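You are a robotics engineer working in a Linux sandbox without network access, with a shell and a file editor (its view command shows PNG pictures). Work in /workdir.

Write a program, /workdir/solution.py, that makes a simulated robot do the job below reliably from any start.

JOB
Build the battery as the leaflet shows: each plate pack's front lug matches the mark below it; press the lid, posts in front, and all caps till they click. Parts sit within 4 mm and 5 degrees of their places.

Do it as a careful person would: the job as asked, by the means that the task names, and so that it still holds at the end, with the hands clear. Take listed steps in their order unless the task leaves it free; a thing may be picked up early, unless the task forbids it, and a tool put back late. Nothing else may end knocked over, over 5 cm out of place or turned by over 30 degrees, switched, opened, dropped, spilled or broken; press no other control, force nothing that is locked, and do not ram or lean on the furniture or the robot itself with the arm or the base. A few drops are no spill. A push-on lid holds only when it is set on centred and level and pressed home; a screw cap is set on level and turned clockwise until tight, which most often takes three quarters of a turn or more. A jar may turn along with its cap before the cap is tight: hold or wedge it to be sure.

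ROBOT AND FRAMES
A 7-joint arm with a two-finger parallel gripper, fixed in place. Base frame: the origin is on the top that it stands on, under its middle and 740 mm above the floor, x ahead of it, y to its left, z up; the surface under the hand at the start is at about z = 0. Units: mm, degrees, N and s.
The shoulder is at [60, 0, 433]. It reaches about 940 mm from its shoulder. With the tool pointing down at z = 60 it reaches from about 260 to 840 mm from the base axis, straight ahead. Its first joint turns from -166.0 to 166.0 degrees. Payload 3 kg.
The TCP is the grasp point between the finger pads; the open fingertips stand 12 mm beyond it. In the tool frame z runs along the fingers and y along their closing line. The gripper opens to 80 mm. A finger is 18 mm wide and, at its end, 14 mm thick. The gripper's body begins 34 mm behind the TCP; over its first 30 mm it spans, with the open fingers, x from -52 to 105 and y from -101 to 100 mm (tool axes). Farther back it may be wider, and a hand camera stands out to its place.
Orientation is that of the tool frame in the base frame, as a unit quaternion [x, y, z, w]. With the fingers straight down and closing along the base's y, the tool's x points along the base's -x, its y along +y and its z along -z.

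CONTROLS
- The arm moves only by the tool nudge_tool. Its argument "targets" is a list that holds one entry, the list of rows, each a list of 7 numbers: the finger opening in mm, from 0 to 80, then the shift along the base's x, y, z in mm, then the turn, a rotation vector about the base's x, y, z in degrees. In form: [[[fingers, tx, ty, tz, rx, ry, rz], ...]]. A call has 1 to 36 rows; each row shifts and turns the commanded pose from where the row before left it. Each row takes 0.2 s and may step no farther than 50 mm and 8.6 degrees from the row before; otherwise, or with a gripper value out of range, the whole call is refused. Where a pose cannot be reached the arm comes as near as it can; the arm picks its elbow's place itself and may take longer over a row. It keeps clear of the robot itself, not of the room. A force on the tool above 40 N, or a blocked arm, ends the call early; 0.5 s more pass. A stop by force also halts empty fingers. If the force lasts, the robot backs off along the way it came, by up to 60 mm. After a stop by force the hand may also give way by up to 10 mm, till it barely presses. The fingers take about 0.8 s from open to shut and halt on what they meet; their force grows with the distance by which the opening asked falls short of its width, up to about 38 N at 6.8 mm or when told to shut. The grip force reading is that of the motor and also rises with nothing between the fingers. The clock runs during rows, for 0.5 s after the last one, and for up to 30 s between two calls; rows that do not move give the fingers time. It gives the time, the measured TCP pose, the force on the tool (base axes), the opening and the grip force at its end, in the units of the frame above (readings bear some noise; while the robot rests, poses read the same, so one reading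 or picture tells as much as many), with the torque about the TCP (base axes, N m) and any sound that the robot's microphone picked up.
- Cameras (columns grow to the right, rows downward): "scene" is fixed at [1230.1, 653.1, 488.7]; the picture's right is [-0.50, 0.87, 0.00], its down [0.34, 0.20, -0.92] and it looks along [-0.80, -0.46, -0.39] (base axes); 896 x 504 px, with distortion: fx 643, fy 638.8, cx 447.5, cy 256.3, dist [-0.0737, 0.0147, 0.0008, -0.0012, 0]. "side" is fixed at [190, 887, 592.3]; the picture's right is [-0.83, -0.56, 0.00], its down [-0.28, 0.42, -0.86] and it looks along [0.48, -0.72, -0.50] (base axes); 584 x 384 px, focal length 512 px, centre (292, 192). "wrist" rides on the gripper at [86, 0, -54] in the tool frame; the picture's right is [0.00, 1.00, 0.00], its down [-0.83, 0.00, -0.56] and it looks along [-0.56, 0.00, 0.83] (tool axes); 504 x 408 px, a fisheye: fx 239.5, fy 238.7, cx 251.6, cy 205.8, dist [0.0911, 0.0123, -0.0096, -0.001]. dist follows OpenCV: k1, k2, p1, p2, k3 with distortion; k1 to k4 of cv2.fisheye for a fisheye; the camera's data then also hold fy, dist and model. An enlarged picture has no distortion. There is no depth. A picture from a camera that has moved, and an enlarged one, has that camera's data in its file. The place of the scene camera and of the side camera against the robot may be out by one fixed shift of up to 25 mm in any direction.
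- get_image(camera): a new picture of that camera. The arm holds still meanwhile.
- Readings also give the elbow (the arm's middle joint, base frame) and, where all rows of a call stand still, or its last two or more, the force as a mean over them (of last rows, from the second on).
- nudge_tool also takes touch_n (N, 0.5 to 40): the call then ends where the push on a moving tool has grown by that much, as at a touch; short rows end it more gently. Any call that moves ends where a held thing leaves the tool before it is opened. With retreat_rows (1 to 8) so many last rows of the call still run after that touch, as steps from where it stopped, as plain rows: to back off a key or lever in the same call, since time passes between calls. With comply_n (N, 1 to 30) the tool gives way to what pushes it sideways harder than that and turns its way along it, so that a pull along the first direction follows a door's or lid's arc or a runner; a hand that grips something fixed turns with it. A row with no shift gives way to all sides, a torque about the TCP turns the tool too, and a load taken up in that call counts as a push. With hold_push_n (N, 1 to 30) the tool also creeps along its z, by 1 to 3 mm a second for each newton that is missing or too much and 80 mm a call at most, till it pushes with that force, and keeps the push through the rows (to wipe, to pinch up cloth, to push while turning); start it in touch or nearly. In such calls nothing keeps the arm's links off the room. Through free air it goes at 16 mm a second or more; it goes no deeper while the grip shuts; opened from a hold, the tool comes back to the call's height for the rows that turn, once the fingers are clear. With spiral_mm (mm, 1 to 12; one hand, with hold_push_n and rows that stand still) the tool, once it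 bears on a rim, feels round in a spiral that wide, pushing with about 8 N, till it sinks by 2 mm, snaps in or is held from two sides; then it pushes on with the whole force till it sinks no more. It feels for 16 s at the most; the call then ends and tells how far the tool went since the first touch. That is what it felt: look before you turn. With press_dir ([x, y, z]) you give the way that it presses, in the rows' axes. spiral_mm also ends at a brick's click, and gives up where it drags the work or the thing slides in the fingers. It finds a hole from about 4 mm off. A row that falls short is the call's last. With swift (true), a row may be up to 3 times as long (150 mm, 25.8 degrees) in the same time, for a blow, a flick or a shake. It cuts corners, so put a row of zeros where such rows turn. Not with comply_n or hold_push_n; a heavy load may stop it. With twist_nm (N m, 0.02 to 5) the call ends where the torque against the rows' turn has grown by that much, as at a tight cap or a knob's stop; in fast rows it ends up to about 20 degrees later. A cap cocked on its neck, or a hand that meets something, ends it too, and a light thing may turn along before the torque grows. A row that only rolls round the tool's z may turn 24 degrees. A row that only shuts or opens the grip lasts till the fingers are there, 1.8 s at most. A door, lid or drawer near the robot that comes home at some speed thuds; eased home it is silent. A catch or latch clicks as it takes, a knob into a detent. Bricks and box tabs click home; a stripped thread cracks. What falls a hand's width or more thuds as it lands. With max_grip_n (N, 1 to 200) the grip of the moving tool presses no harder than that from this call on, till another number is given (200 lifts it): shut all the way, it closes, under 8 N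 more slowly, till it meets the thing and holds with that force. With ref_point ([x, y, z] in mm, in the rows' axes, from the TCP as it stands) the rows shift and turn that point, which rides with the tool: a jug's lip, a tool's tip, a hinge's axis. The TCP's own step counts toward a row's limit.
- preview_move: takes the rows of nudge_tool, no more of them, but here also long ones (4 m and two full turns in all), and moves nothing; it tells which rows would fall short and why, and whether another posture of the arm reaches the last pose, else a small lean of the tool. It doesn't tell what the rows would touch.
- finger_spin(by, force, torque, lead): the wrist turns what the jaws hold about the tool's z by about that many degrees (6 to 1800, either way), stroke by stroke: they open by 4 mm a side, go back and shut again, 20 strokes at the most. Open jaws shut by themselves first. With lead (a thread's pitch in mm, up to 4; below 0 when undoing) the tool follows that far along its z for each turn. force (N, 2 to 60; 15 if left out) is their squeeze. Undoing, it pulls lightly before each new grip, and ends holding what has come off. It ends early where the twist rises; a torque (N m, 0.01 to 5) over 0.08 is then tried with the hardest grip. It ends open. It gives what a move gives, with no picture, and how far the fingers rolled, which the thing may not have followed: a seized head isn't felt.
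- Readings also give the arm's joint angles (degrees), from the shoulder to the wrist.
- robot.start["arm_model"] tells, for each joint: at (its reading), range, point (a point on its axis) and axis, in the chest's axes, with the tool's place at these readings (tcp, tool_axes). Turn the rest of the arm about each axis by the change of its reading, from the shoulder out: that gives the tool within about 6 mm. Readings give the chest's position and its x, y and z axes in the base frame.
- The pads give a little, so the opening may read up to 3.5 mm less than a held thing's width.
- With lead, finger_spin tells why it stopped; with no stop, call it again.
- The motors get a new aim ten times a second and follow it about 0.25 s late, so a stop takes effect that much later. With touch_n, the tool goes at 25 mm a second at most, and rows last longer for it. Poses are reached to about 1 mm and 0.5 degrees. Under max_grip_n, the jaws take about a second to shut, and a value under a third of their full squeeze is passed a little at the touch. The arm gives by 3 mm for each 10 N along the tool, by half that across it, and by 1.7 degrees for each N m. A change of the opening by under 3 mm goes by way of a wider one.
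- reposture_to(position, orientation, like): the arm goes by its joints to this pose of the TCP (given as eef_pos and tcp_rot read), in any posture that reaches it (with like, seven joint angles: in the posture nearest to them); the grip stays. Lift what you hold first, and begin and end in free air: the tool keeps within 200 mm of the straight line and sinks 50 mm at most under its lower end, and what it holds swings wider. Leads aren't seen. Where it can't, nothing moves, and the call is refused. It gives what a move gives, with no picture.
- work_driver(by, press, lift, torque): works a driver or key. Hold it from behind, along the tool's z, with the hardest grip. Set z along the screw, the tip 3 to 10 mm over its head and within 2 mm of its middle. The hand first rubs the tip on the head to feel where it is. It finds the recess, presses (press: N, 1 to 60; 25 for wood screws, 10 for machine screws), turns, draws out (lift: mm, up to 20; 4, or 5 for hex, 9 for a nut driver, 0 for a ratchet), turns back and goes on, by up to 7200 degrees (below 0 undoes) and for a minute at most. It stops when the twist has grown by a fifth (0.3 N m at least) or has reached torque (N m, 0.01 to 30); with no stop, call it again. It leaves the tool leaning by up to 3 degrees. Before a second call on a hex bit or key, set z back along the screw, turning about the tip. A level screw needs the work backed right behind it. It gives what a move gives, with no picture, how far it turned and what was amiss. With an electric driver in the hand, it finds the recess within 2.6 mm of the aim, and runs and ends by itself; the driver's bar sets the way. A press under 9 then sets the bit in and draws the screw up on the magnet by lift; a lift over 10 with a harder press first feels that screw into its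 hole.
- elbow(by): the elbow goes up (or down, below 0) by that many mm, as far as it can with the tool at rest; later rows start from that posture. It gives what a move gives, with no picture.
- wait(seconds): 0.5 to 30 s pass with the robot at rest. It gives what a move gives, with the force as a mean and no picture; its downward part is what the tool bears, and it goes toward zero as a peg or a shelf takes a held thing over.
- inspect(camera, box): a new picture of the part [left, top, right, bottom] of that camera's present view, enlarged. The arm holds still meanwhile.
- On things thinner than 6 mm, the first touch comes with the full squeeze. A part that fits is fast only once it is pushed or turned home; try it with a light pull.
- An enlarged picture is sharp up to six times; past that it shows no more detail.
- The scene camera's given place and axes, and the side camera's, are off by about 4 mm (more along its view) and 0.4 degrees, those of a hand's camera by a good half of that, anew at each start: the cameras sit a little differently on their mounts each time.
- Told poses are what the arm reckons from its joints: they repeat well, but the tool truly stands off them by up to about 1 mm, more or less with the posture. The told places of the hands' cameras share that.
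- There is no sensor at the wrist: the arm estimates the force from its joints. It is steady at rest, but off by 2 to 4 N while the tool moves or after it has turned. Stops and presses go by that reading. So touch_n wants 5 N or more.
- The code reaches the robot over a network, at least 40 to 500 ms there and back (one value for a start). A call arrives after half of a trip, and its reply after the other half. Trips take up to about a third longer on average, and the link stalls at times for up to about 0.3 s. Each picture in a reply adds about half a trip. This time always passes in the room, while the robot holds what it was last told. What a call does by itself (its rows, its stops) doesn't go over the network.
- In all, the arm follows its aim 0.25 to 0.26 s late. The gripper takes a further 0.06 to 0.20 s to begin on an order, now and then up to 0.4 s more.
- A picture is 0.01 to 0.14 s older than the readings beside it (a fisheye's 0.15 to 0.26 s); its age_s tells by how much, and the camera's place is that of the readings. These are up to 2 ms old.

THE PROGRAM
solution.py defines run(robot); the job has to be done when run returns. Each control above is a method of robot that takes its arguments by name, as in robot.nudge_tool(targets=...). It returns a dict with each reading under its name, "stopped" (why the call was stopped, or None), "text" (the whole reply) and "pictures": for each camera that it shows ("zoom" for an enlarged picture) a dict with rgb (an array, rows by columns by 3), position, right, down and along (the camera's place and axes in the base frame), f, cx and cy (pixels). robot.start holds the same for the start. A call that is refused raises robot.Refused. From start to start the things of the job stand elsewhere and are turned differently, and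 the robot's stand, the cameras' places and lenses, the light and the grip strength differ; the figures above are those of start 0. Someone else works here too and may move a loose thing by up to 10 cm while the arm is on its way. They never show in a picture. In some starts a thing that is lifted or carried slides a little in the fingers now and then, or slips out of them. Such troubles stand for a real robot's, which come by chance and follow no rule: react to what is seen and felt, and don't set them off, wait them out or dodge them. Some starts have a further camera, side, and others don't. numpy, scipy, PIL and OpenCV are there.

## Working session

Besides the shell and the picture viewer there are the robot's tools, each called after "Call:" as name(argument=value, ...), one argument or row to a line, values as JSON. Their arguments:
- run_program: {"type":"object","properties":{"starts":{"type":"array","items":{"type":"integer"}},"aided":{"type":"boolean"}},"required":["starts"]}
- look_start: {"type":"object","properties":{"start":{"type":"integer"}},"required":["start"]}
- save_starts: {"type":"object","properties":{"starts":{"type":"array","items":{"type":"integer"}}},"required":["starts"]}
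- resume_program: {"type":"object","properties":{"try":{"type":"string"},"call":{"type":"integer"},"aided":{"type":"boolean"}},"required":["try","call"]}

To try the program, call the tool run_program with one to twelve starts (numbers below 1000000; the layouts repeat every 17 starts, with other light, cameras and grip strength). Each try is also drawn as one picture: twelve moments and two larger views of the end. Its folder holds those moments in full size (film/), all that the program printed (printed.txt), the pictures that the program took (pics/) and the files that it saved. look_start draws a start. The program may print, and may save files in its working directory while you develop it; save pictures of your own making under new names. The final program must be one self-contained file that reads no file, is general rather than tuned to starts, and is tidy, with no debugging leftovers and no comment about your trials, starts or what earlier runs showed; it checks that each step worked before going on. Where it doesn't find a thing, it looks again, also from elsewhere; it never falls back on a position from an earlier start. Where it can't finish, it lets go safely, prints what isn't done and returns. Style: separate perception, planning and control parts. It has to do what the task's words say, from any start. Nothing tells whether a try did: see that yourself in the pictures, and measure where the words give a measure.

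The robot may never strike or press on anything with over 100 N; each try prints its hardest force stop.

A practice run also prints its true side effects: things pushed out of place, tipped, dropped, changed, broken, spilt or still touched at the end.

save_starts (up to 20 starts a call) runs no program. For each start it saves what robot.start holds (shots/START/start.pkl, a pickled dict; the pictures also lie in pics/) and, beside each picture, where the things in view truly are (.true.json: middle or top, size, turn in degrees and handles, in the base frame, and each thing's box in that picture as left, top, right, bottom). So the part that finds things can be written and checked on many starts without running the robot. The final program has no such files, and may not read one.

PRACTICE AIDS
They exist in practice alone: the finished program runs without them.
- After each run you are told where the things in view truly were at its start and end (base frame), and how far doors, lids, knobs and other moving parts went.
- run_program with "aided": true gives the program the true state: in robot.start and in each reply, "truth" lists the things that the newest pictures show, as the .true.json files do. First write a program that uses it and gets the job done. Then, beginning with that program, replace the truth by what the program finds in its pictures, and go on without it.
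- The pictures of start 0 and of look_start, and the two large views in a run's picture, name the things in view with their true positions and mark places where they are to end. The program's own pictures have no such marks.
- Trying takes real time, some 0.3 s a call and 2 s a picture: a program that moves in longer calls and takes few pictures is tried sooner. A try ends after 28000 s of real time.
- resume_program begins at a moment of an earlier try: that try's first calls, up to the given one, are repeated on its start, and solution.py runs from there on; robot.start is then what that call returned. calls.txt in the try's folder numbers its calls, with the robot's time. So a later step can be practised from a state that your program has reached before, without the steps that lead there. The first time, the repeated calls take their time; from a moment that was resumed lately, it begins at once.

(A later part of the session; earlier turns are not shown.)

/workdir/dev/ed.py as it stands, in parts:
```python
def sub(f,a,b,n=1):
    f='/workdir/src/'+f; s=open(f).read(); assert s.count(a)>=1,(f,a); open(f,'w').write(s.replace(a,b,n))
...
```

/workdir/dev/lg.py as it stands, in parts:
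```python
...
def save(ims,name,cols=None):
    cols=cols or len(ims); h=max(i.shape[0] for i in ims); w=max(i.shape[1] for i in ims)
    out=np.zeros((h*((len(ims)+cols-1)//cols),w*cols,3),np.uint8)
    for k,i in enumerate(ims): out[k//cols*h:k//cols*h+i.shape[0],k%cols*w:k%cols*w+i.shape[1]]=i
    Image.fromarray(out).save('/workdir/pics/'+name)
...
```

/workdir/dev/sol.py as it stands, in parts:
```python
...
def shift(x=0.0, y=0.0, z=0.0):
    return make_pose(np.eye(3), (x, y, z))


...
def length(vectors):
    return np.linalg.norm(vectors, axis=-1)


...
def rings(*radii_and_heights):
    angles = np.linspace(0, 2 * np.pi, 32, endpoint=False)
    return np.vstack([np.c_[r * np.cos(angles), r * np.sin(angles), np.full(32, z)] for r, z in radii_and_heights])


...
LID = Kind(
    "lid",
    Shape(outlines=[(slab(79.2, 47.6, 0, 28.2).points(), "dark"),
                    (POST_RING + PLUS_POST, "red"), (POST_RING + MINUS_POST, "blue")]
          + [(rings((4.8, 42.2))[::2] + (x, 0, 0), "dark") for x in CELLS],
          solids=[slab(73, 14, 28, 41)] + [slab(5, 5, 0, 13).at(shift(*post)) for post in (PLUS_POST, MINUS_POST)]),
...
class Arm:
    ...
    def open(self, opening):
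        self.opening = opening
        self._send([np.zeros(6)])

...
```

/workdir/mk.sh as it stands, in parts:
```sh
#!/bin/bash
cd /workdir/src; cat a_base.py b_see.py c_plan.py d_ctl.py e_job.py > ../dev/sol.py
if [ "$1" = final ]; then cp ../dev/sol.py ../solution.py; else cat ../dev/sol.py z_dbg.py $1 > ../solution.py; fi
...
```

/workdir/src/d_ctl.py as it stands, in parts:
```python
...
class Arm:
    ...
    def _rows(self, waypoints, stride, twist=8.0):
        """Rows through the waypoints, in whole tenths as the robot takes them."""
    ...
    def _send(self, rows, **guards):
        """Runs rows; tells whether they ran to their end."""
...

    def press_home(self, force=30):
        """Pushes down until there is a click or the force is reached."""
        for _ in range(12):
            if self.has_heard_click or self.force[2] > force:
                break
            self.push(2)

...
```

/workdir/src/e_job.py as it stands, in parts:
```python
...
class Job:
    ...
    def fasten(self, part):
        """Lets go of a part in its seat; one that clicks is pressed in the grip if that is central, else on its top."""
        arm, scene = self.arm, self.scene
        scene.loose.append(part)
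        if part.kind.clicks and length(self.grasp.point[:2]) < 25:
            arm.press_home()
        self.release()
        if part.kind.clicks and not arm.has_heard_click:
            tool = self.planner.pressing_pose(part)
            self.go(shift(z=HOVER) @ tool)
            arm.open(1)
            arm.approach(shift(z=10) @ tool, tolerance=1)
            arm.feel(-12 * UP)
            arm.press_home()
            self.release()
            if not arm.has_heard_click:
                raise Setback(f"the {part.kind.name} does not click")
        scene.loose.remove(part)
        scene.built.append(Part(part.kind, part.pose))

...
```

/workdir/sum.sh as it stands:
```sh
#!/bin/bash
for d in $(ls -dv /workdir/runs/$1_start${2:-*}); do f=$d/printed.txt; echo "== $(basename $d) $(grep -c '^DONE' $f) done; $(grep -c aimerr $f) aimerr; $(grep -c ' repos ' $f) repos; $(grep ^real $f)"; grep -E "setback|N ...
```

```bash
cd /workdir && W=170 H=45 X=ROUGH ./sum.sh 024
```

```text
== 024_start8 11 done; 3 aimerr; 46 repos; real 916 cpu 216
 #70 t110.6 n7 [835.7, 104.9, 136.4] F[0.9, 0.3, -0.6] g0.0/23.0 stopped in row 7: the held thing left the tool; 
setback: the plate pack slipped out
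fit_fallen[23] @96 (7.5s) support 0.79 plate pack mid [836. 106.1 56.7] yaw -179.9 tilt 0.0 | ERR [ 1. 0.1 -0.3] true yaw -180.0 tilt 0
DROP plate pack at [-61. 0. 178.]
setback: dropped
fit_fallen[28] @129 (11.4s) support 0.95 plate pack mid [621. 205.6 62.8] yaw 180.0 tilt 0.0 | ERR [ 1. 0.6 -0.2] true yaw 180.0 tilt 0
DROP plate pack at [127. 64. 182.]
setback: dropped
fit_fallen[36] @167 (18.3s) support 0.75 plate pack mid [386.3 106.1 56.7] yaw -0.8 tilt 0.0 | ERR [ 0.3 1.1 -0.3] true yaw 0.0 tilt 0
DROP plate pack at [216. 97. 183.]
setback: dropped
setback: the plate pack is not where it was
fit_fallen[52] @262 (12.5s) support 0.41 plate pack mid [302. 107.4 71.3] yaw -1.2 tilt 47.2 | ERR [-9. 1.4 10.3] true yaw 0.0 tilt 35
fit_fallen[53] @269 (14.8s) support 0.91 plate pack mid [311.7 106.2 59.9] yaw 0.1 tilt 34.6 | ERR [ 0.7 0.2 -1.1] true yaw 0.0 tilt 35
fit_fallen[55] @288 (9.7s) support 0.30 plate pack mid [281.2 107. 57.8] yaw -10.9 tilt 0.0 | ERR [4.2 2. 0.8] true yaw 0.0 tilt 12
fit_fallen[56] @295 (14.2s) support 0.36 plate pack mid [288.8 107.3 53.3] yaw 1.0 tilt 0.0 | ERR [11.8 2.3 -3.7] true yaw 0.0 tilt 12
fit_fallen[58] @319 (12.4s) support 0.90 plate pack mid [311.5 105.9 59.6] yaw 0.1 tilt 34.7 | ERR [ 0.5 -0.1 -1.4] true yaw 0.0 tilt 35
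CHOSE[59] (10s) plate pack at [249. 100. 60.] tilt 35 to 0 w45.8 p[ 0. 0. 92.] cost 40 take [250. 103. 155. 8. 16.] seat [579. 112. 159. 19. 49.]
setback: no plate pack is in sight and within reach
fit_fallen[65] @358 (6.5s) support 0.84 plate pack mid [536.8 336.1 9.8] yaw -152.0 tilt 89.8 | ERR [ 0.8 1.1 -0.2] true yaw 38.0 tilt 90
CHOSE[66] (12s) plate pack at [ 24. -130. 10.] tilt 90 to -18 w45.8 p[ 0. 0. 92.] cost 36 take [557. 16. 123. -31. -20.] REST 0 [535. 97. 91. 52. 1.]
fit_fallen[70] @387 (11.8s) support 0.75 plate pack mid [437.7 379.9 51.1] yaw 135.1 tilt 0.0 | ERR [1.7 0.9 0.1] true yaw 136.0 tilt 0
DROP vent cap at [201. -51. 180.]
setback: dropped
fit_fallen[94] @487 (2.1s) support 0.93 vent cap mid [298. 304.5 8.2] yaw -65.3 tilt 89.0 | ERR [1. 0.5 0.2] true yaw 24.0 tilt 90
CHOSE[95] (4s) vent cap at [263. -99. 8.] tilt 89 to 115 w14.9 p[ 0. 0. 19.5] cost 63 take [ 385. 16. -117. -1. 0.] REST 90 [537. 15. 0. -0. -0.]
fit_fallen[99] @515 (1.7s) support 0.85 vent cap mid [436.4 380.5 8.3] yaw 45.0 tilt 89.3 | ERR [1.4 0.5 1.3] true yaw 135.0 tilt 90
CHOSE[100] (5s) vent cap at [ 124. -175. 8.] tilt 89 to -135 w14.9 p[ 0. 0. 23.] cost 44 take [548. 17. -0. 0. 44.] seat [531. 149. 98. 45. 6.]
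DROP vent cap at [283. -61. 180.]
setback: dropped
fit_fallen[124] @628 (0.5s) support 0.34 vent cap mid [501.7 199.2 152.5] yaw -152.3 tilt 180.0 | ERR [ 2.7 -5.8 16.5] true yaw 165.0 tilt 0
fit_fallen[125] @637 (1.8s) support 0.80 vent cap mid [143.5 219. 7.6] yaw -159.1 tilt 89.6 | ERR [ 0.5 1. -0.4] true yaw 111.0 tilt 90
NOPLAN[126] (0s) vent cap at [417. -13. 8.] tilt 90 to 21
NOPLAN[127] (0s) vent cap at [417. -13. 8.] tilt 90 to 21
SHOVE False by [0. 0. 0.] turn 0 (2s)
setback: no vent cap is in sight and within reach
NOPLAN[129] (0s) vent cap at [417. -13. 8.] tilt 90 to 21
NOPLAN[130] (0s) vent cap at [417. -13. 8.] tilt 90 to 21
SHOVE False by [0. 0. 0.] turn 0 (1s)
setback: no vent cap is in sight and within reach
NOPLAN[132] (0s) vent cap at [417. -13. 8.] tilt 90 to 21
NOPLAN[133] (0s) vent cap at [417. -13. 8.] tilt 90 to 21
SHOVE False by [0. 0. 0.] turn 0 (2s)
setback: no vent cap is in sight and within reach
Not done, because no vent cap is in sight and within reach. Still to fit: 1 x vent cap, 1 x plus post cap.
== 024_start10 12 done; 4 aimerr; 41 repos; real 920 cpu 191
DROP plate pack at [-12. -0. 179.]
setback: dropped
fit_fallen[17] @73 (10.2s) support 0.95 plate pack mid [ 103.7 -522.6 62.4] yaw 89.8 tilt 0.0 | ERR [-0.3 -0.6 -0.6] true yaw 90.0 tilt 0
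DROP plate pack at [ 61. 0. 179.]
setback: dropped
fit_fallen[30] @130 (15.8s) support 0.97 plate pack mid [ 102.7 -449.4 62.3] yaw -90.8 tilt 0.0 | ERR [-0.3 -0.4 0.3] true yaw -91.0 tilt 0
DROP plate pack at [211. 104. 182.]
setback: dropped
fit_fallen[35] @162 (6.4s) support 0.84 plate pack mid [ 6.3 -388. 25.1] yaw 90.3 tilt 109.8 | ERR [-0.7 1. 1.1] true yaw 90.0 tilt 110
NOPLAN[36] (0s) plate pack at [122. 99. 25.] tilt 110 to 180
NOPLAN[42] (0s) plate pack at [122. 99. 25.] tilt 110 to 180
SHOVE True by [ -0. -20. 0.] turn 0 (3s)
fit_fallen[44] @207 (7.1s) support 0.93 plate pack mid [ 12.3 -396.4 23.5] yaw 89.5 tilt 107.7 | ERR [-0.7 -0.4 -0.5] true yaw 90.0 tilt 108
NOPLAN[45] (0s) plate pack at [113. 93. 23.] tilt 108 to 171
SHOVE True by [ -1. -12. 0.] turn 10 (4s)
fit_fallen[47] @236 (6.7s) support 0.83 plate pack mid [ 9.6 -405.1 13.1] yaw 93.2 tilt 95.1 | ERR [-0.4 0.9 0.1] true yaw 90.0 tilt 96
NOPLAN[48] (0s) plate pack at [105. 96. 13.] tilt 95 to 175
 #243 t454.0 n36 [5.2, -409.3, 38.2] F[-0.5, 0.1, -0.3] g0.0/0.1 stopped in row 7: the force on the tool passed its limit at 40 N (the readings are from after the stop); 
SHOVE True by [-130. -0. 0.] turn 0 (6s)
fit_fallen[50] @264 (8.1s) support 0.89 plate pack mid [ 9.2 -426.3 9.8] yaw -97.4 tilt 89.3 | ERR [ 0.2 0.7 -0.2] true yaw 89.0 tilt 90
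NOPLAN[51] (0s) plate pack at [83. 96. 10.] tilt 89 to 178
SHOVE True by [-130. -0. 0.] turn 0 (5s)
fit_fallen[53] @292 (5.6s) support 0.94 plate pack mid [ 6.7 -475.4 9.6] yaw -83.2 tilt 89.7 | ERR [-0.3 0.6 -0.4] true yaw 88.0 tilt 90
NOPLAN[54] (0s) plate pack at [34. 98. 10.] tilt 90 to 178
SHOVE True by [-120. -0. 0.] turn 0 (5s)
fit_fallen[56] @320 (6.8s) support 0.88 plate pack mid [ 4.9 -585.4 8.5] yaw -98.5 tilt 89.8 | ERR [-0.1 0.6 -1.5] true yaw 88.0 tilt 90
CHOSE[57] (14s) plate pack at [-76. 100. 8.] tilt 90 to 178 w45.8 p[ 0. 0. 92.] cost 44 take [632. 16. 3. -1. 22.] REST 0 [451. 95. 150. 33. 59.]
fit_fallen[61] @350 (9.8s) support 0.95 plate pack mid [ 280.1 -386.2 50.3] yaw 89.5 tilt 0.0 | ERR [ 0.1 -0.2 -0.7] true yaw 90.0 tilt 0
setback: the lid is not where it was
fit_fallen[74] @403 (3.3s) support 0.84 lid mid [ 152.2 -802.8 22. ] yaw 11.0 tilt 0.0 | ERR [-0.8 0.2 -0. ] true yaw 11.0 tilt 0
DROP vent cap at [194. -50. 181.]
setback: dropped
fit_fallen[90] @482 (1.3s) support 0.87 vent cap mid [ 237.9 -421.8 8.1] yaw 153.0 tilt 90.5 | ERR [-0.1 0.2 0.1] true yaw 63.0 tilt 90
CHOSE[91] (5s) vent cap at [ 89. -133. 8.] tilt 91 to -117 w14.9 p[ 0. 0. 23.] cost 44 take [468. 17. 39. -29. 35.] seat [503. 149. 115. 41. 19.]
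DROP vent cap at [ 19. 9. 180.]
setback: dropped
fit_fallen[112] @597 (1.3s) support 0.83 vent cap mid [237.5 -62.4 7.5] yaw 61.2 tilt 89.4 | ERR [-0.5 0.6 -0.5] true yaw 151.0 tilt 90
CHOSE[113] (3s) vent cap at [ 448. -130. 7.] tilt 89 to -29 w14.9 p[ 0. 0. 23.] cost 44 take [191. 16. 77. -43. 10.] seat [556. 149. 146. 25. 37.]
DROP plus post cap at [ -18. -135. 150.]
setback: dropped
fit_fallen[133] @672 (1.0s) support 0.97 plus post cap mid [ 239.6 -528.1 10.4] yaw 0.0 tilt 0.0 | ERR [-0.4 -0.1 0.4] true yaw 87.0 tilt 0
== 024_start14 11 done; 3 aimerr; 21 repos; real 551 cpu 51
DROP plate pack at [ 36. -0. 179.]
setback: dropped
fit_fallen[13] @58 (10.3s) support 0.97 plate pack mid [522.5 204.5 63.3] yaw 179.7 tilt 0.0 | ERR [-0.5 0.5 0.3] true yaw 180.0 tilt 0
DROP vent cap at [ 41. 15. 181.]
setback: dropped
setback: no vent cap is in sight and within reach
fit_fallen[87] @405 (0.5s) support 0.00 vent cap mid [639.6 239.3 102.1] yaw 0.0 tilt 0.0 | ERR [ 41.6 34.3 -34.9] true yaw 150.0 tilt 1
fit_fallen[89] @429 (0.5s) support 0.00 vent cap mid [639.6 239.3 102.1] yaw 0.0 tilt 0.0 | ERR [ 41.6 34.3 -34.9] true yaw 150.0 tilt 1
setback: no vent cap is in sight and within reach
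Not done, because no vent cap is in sight and within reach. Still to fit: 1 x vent cap, 1 x plus post cap.
== 024_start24 14 done; 2 aimerr; 21 repos; real 639 cpu 91
DROP plate pack at [-276. 102. 182.]
setback: dropped
fit_fallen[22] @93 (8.8s) support 0.81 plate pack mid [ 627.9 -480.5 57.6] yaw 135.9 tilt 0.0 | ERR [-0.1 0.5 0.6] true yaw 135.0 tilt 0
DROP lid at [-189. -58. 169.]
setback: dropped
fit_fallen[53] @207 (8.1s) support 0.84 lid mid [ 692. -298.2 22.2] yaw -113.9 tilt 0.0 | ERR [0. 0.8 0.2] true yaw -114.0 tilt 0
DROP vent cap at [ 61. 28. 172.]
setback: dropped
fit_fallen[64] @266 (2.8s) support 0.89 vent cap mid [ 441.2 -192. 133.3] yaw 0.0 tilt 0.0 | ERR [-0.8 1. 1.3] true yaw 135.0 tilt 0
DROP vent cap at [192. -23. 179.]
setback: dropped
fit_fallen[79] @336 (2.6s) support 0.44 vent cap mid [ 462.8 -172.2 144.9] yaw 0.0 tilt 0.0 | ERR [-0.2 -0.2 8.9] true yaw 76.0 tilt 0
fit_fallen[80] @344 (2.4s) support 0.59 vent cap mid [295.6 -30.6 8.4] yaw -20.5 tilt 89.4 | ERR [-1.4 0.4 1.4] true yaw -112.0 tilt 90
NOPLAN[81] (1s) vent cap at [278. 15. 8.] tilt 89 to -156
NOPLAN[87] (1s) vent cap at [278. 15. 8.] tilt 89 to -156
NOPLAN[93] (0s) vent cap at [278. 15. 8.] tilt 89 to -156
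NOPLAN[99] (0s) vent cap at [278. 15. 8.] tilt 89 to -156
CHOSE[100] (0s) vent cap at [278. 15. 8.] tilt 89 to -156 ROUGH w28 p[-0. -1.5 13. ] cost 39 take [236. 17. 54. -13. 10.] REST 89 [614. 16. -15. 4. 15.]
fit_fallen[103] @426 (1.5s) support 0.84 vent cap mid [ 663.9 -125. 8.3] yaw 87.2 tilt 90.7 | ERR [-1.1 0. 1.3] true yaw 177.0 tilt 90
CHOSE[104] (4s) vent cap at [ -50. -176. 8.] tilt 91 to 132 w14.9 p[ 0. 0. 19.5] cost 62 take [617. 16. -81. -7. -1.] REST 90 [468. 17. 0. 0. 15.]
fit_fallen[108] @454 (2.1s) support 0.74 vent cap mid [517.6 14.4 8.8] yaw 2.4 tilt 89.5 | ERR [-1.4 0.4 0.8] true yaw -88.0 tilt 90
CHOSE[109] (5s) vent cap at [ 152. -173. 9.] tilt 89 to -133 w14.9 p[ 0. 0. 23.] cost 44 take [471. 17. 1. -0. 44.] seat [558. 149. 134. 32. 31.]
```

```bash
cd /workdir && ls runs/024_start14/film | head -20; python3 - <<'E'
from PIL import Image
import glob
ims=[]
for s in (8,14):
    for c in ('scene','side'):
        f=glob.glob(f'/workdir/shots/{s}/pics/*{c}.png')
        if f: ims.append(Image.open(f[0]).convert('RGB'))
print([i.size for i in ims])
W=sum(i.size[0] for i in ims[:2]); out=Image.new('RGB',(1800,1010))
x=y=0
for i in ims:
    if x+i.size[0]>1800: x=0;y+=505
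    out.paste(i,(x,y)); x+=i.size[0]
out.save('/workdir/pics/v1.png')
E
awk '/CHOSE.*lid/{f=1} f{print} /DONE lid/{exit}' runs/024_start14/printed.txt | sed -E 's/ q\[[^]]*\] e\[[^]]*\]//; s/ nudge//; s/  +/ /g' | cut -c1-170 | tail -24; grep -E "fit_resting.* lid" runs/024_start14/printed.txt | cut -c1-200
```

```text
00_0s.png
01_36s.png
02_60s.png
03_96s.png
04_133s.png
05_195s.png
06_244s.png
07_352s.png
08_435s.png
09_600s.png
10_706s.png
11_816s.png
[(896, 504), (584, 384), (896, 504), (584, 384)]
fit_resting[46] @160 (0.1s) views 1 support 0.82 lid mid [847.1 285.5 21.5] yaw 43.4 tilt 0.0 | ERR [ 0.1 -0.5 -0.5] true yaw 43.0 tilt 0
 #161 t318.1 n5 [817.5, 257.2, 74.3] F[-0.8, -3.8, -2.9] g37.7/0.1 
fit_resting[47] @162 (0.1s) views 2 support 0.75 lid mid [847.1 285.6 21.5] yaw 43.4 tilt 0.0 | ERR [ 0.1 -0.4 -0.5] true yaw 43.0 tilt 0
 #163 t320.4 n4 [817.4, 257.3, 59.1] F[-2.0, -1.3, -1.9] g37.7/0.0 
 #164 t322.4 n6 [817.7, 257.5, 42.5] F[1.4, -0.8, 0.0] g37.7/0.3 
 #165 t323.7 n1 [817.7, 257.6, 42.5] F[1.5, -0.5, -0.1] g27.9/43.3 
 #166 t326.0 n7 [816.8, 257.2, 74.7] F[0.5, -0.9, -2.1] g27.9/43.3 held [-37.8 0.6 26.9] tilt 0 
 #167 t332.0 n26 [554.7, 204.9, 170.7] F[0.5, -4.3, -2.4] g27.9/43.1 held [-37.7 -0.3 25.8] tilt 0 
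 #168 t334.1 repos n0 [554.9, 204.8, 170.4] F[-0.7, -3.4, -4.2] g27.9/43.1 held [-37.8 -0.4 26.4] tilt 0 
fit_held[48] @169 (0.1s) support 0.85 slide [-0.39 0.39 -0.51 0.38 -0.51 0.14] lid mid [513.9 204.7 150.2] yaw 179.8 tilt 0.4 | ERR [-0.1 -0.3 1.2] true yaw -180.0 tilt 0
fit_fixture[49] @169 (0.0s) support 0.84 moved [ 0.2 -0.18 0.07]
 #170 t336.4 n5 [600.6, 205.4, 170.3] F[-0.5, -4.6, -3.3] g27.9/42.6 held [-37.7 0.1 26.2] tilt 1 
 #171 t338.2 n5 [600.5, 205.0, 141.7] F[-0.5, -3.4, -1.9] g27.9/43.4 held [-38.5 -0.3 26.7] tilt 1 
 #172 t340.2 n5 [601.6, 205.6, 134.1] F[-0.7, -1.5, -0.2] g27.9/43.2 held [-38.5 -0.7 26.3] tilt 0 stopped in row 5: TOUCH 
 #173 t341.7 n3 [600.8, 205.2, 134.4] F[0.7, -1.7, -1.2] g27.9/43.2 
 #174 t343.1 n1 [600.9, 205.1, 133.9] F[0.0, -0.7, 0.3] g37.8/0.1 
 #175 t345.1 n6 [600.3, 204.8, 159.1] F[0.3, -0.2, -2.6] g37.9/0.1 
 #176 t352.0 n30 [559.6, 205.2, 176.5] F[0.8, 5.2, 2.2] g37.9/0.0 
 #177 t353.6 repos n0 [559.6, 205.4, 177.0] F[0.4, 4.1, 2.5] g37.9/0.0 
 #178 t355.0 n1 [559.6, 205.4, 177.0] F[0.3, 3.7, 2.5] g0.0/33.7 
 #179 t356.7 n4 [559.5, 205.2, 154.8] F[1.8, 3.6, 3.6] g0.0/33.4 
 #180 t358.5 n4 [559.7, 205.4, 147.0] F[0.1, 1.3, -0.3] g0.0/33.5 stopped in row 4: TOUCH {'heard': 'snap'}
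 #181 t360.3 n5 [559.3, 204.8, 172.0] F[-1.2, 0.0, -1.2] g0.0/32.8 
DONE lid
fit_resting[46] @160 (0.1s) views 1 support 0.82 lid mid [847.1 285.5  21.5] yaw 43.4 tilt 0.0 | ERR [ 0.1 -0.5 -0.5] true yaw 43.0 tilt 0
fit_resting[47] @162 (0.1s) views 2 support 0.75 lid mid [847.1 285.6  21.5] yaw 43.4 tilt 0.0 | ERR [ 0.1 -0.4 -0.5] true yaw 43.0 tilt 0
fit_resting[50] @186 (0.3s) views 2 support 0.78 lid mid [559.4 205.6 113.6] yaw -179.9 tilt 0.0 | ERR [-0.6 -0.4  0.6] true yaw -180.0 tilt 0
```

View /workdir/pics/v1.png

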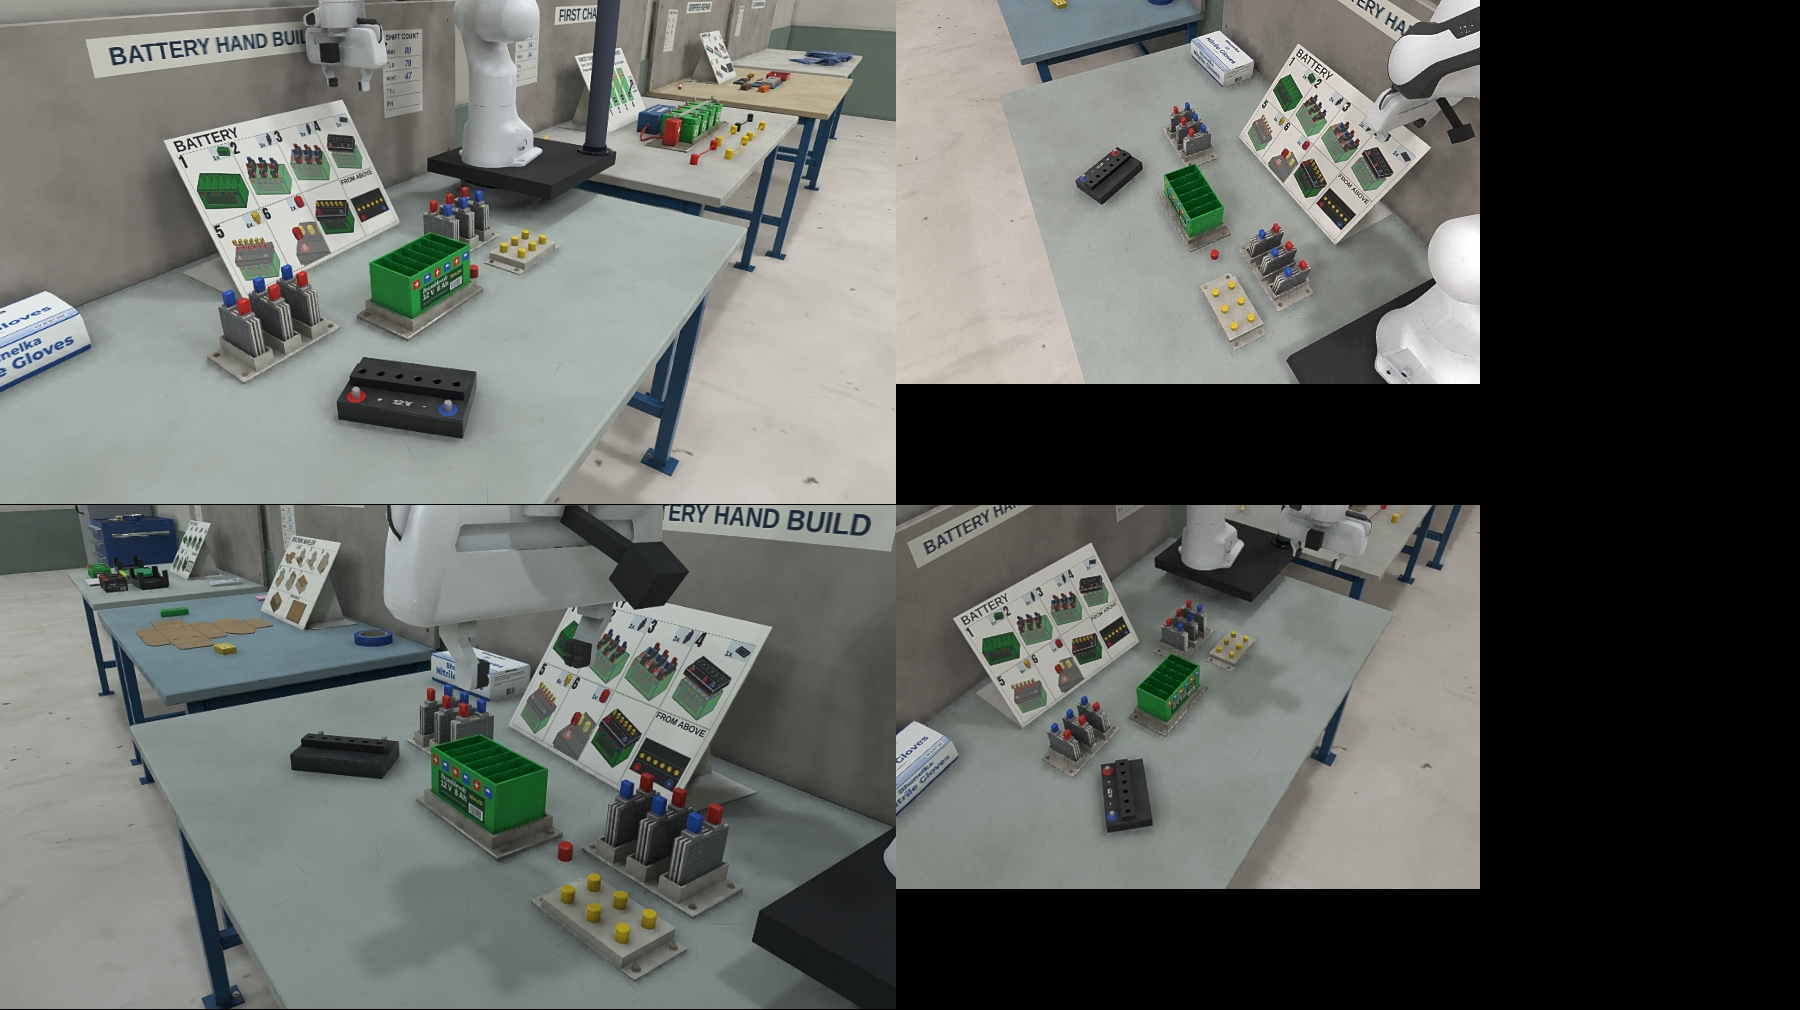

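```bash
cd /workdir/dev && python3 - <<'E'
from ed import *
sub('d_ctl.py','''    def press_home(self''','''    def wiggle(self, radius=1.6):
        """Goes round a small level circle with a light push, so that an edge that has caught drops in."""
        circle = rings((radius, -2))[::4]
        self._send(self._rows([shift(*point) @ self.aim for point in (*circle, circle[0], circle.mean(0))], 3))

    def press_home(self''')
sub('e_job.py','''        if part.kind.clicks and length(self.grasp''','''        if part.kind is LID:
            arm.wiggle()
        if part.kind.clicks and length(self.grasp''')
E
cd .. && ./mk.sh && grep -h -B1 "left the tool" runs/0*/printed.txt | sed -E 's/ F\[.*g([0-9.]+\/[0-9.]+) .* e\[[^]]*\]/ g\1/; s/ nudge//; s/  +/ /g' | grep "left the" | cut -c1-120 | sort -u -k4,6 | head -30
```

```text
 #213 t435.0 n7 [242.7, -94.6, 141.5] g0.0/19.6 stopped in row 7: the held thing left the tool; the commanded pose is no
 #246 t525.8 n7 [243.5, -95.3, 140.6] g0.0/19.7 stopped in row 7: the held thing left the tool; the commanded pose is no
 #124 t225.5 n5 [286.4, 105.7, 138.2] g0.0/28.3 stopped in row 5: the held thing left the tool; the commanded pose is no
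 #143 t280.5 n7 [311.5, -165.2, 137.6] g0.0/19.5 stopped in row 7: the held thing left the tool; the commanded pose is n
 #108 t205.8 n7 [311.6, -163.2, 138.7] g0.0/20.1 stopped in row 7: the held thing left the tool; the commanded pose is n
 #250 t484.1 n16 [322.1, 300.3, 227.1] g0.0/19.4 stopped in row 16: the held thing left the tool; the commanded pose is 
 #185 t341.0 n7 [335.9, 105.6, 138.2] g0.0/17.1 stopped in row 7: the held thing left the tool; the commanded pose is no
 #86 t163.0 n5 [385.2, 104.9, 136.2] g0.0/17.4 stopped in row 5: the held thing left the tool; the commanded pose is now
 #146 t261.2 n11 [442.7, 168.2, 229.5] g0.0/27.5 stopped in row 7: the held thing left the tool; the commanded pose is n
 #87 t148.0 n12 [454.4, 137.2, 228.7] g0.0/21.0 stopped in row 7: the held thing left the tool; the commanded pose is no
 #147 t242.8 n13 [456.8, 161.6, 229.2] g0.0/17.3 stopped in row 9: the held thing left the tool; the commanded pose is n
 #158 t303.2 n16 [495.8, -222.8, 230.7] g0.0/18.9 stopped in row 14: the held thing left the tool; the commanded pose is
 #199 t375.9 n14 [523.7, 248.9, 228.3] g0.0/19.5 stopped in row 14: the held thing left the tool; the commanded pose is 
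 #69 t120.2 n15 [529.8, 203.8, 228.5] g0.0/28.0 stopped in row 15: the held thing left the tool; the commanded pose is n
 #87 t162.3 n12 [534.5, 284.9, 229.9] g0.0/19.4 stopped in row 9: the held thing left the tool; the commanded pose is no
 #911 t1861.7 n6 [534.9, 14.2, 186.7] g0.0/17.6 stopped in row 1: the held thing left the tool; the commanded pose is no
 #708 t1447.3 n36 [536.9, 14.5, 49.7] g0.0/19.4 stopped in row 1: the held thing left the tool; the commanded pose is no
 #205 t381.9 n14 [559.2, 256.2, 194.5] g0.0/18.9 stopped in row 11: the held thing left the tool; the commanded pose is 
 #694 t1065.5 n15 [602.2, 229.0, 185.2] g0.0/28.5 stopped in row 14: the held thing left the tool; the commanded pose is
 #54 t89.3 n13 [648.6, 308.8, 232.7] g0.0/19.3 stopped in row 9: the held thing left the tool; the commanded pose is now
 #95 t168.8 n7 [761.4, 346.5, 138.0] g0.0/19.3 stopped in row 7: the held thing left the tool; the commanded pose is now
 #70 t110.6 n7 [835.7, 104.9, 136.4] g0.0/23.0 stopped in row 7: the held thing left the tool; the commanded pose is now
```

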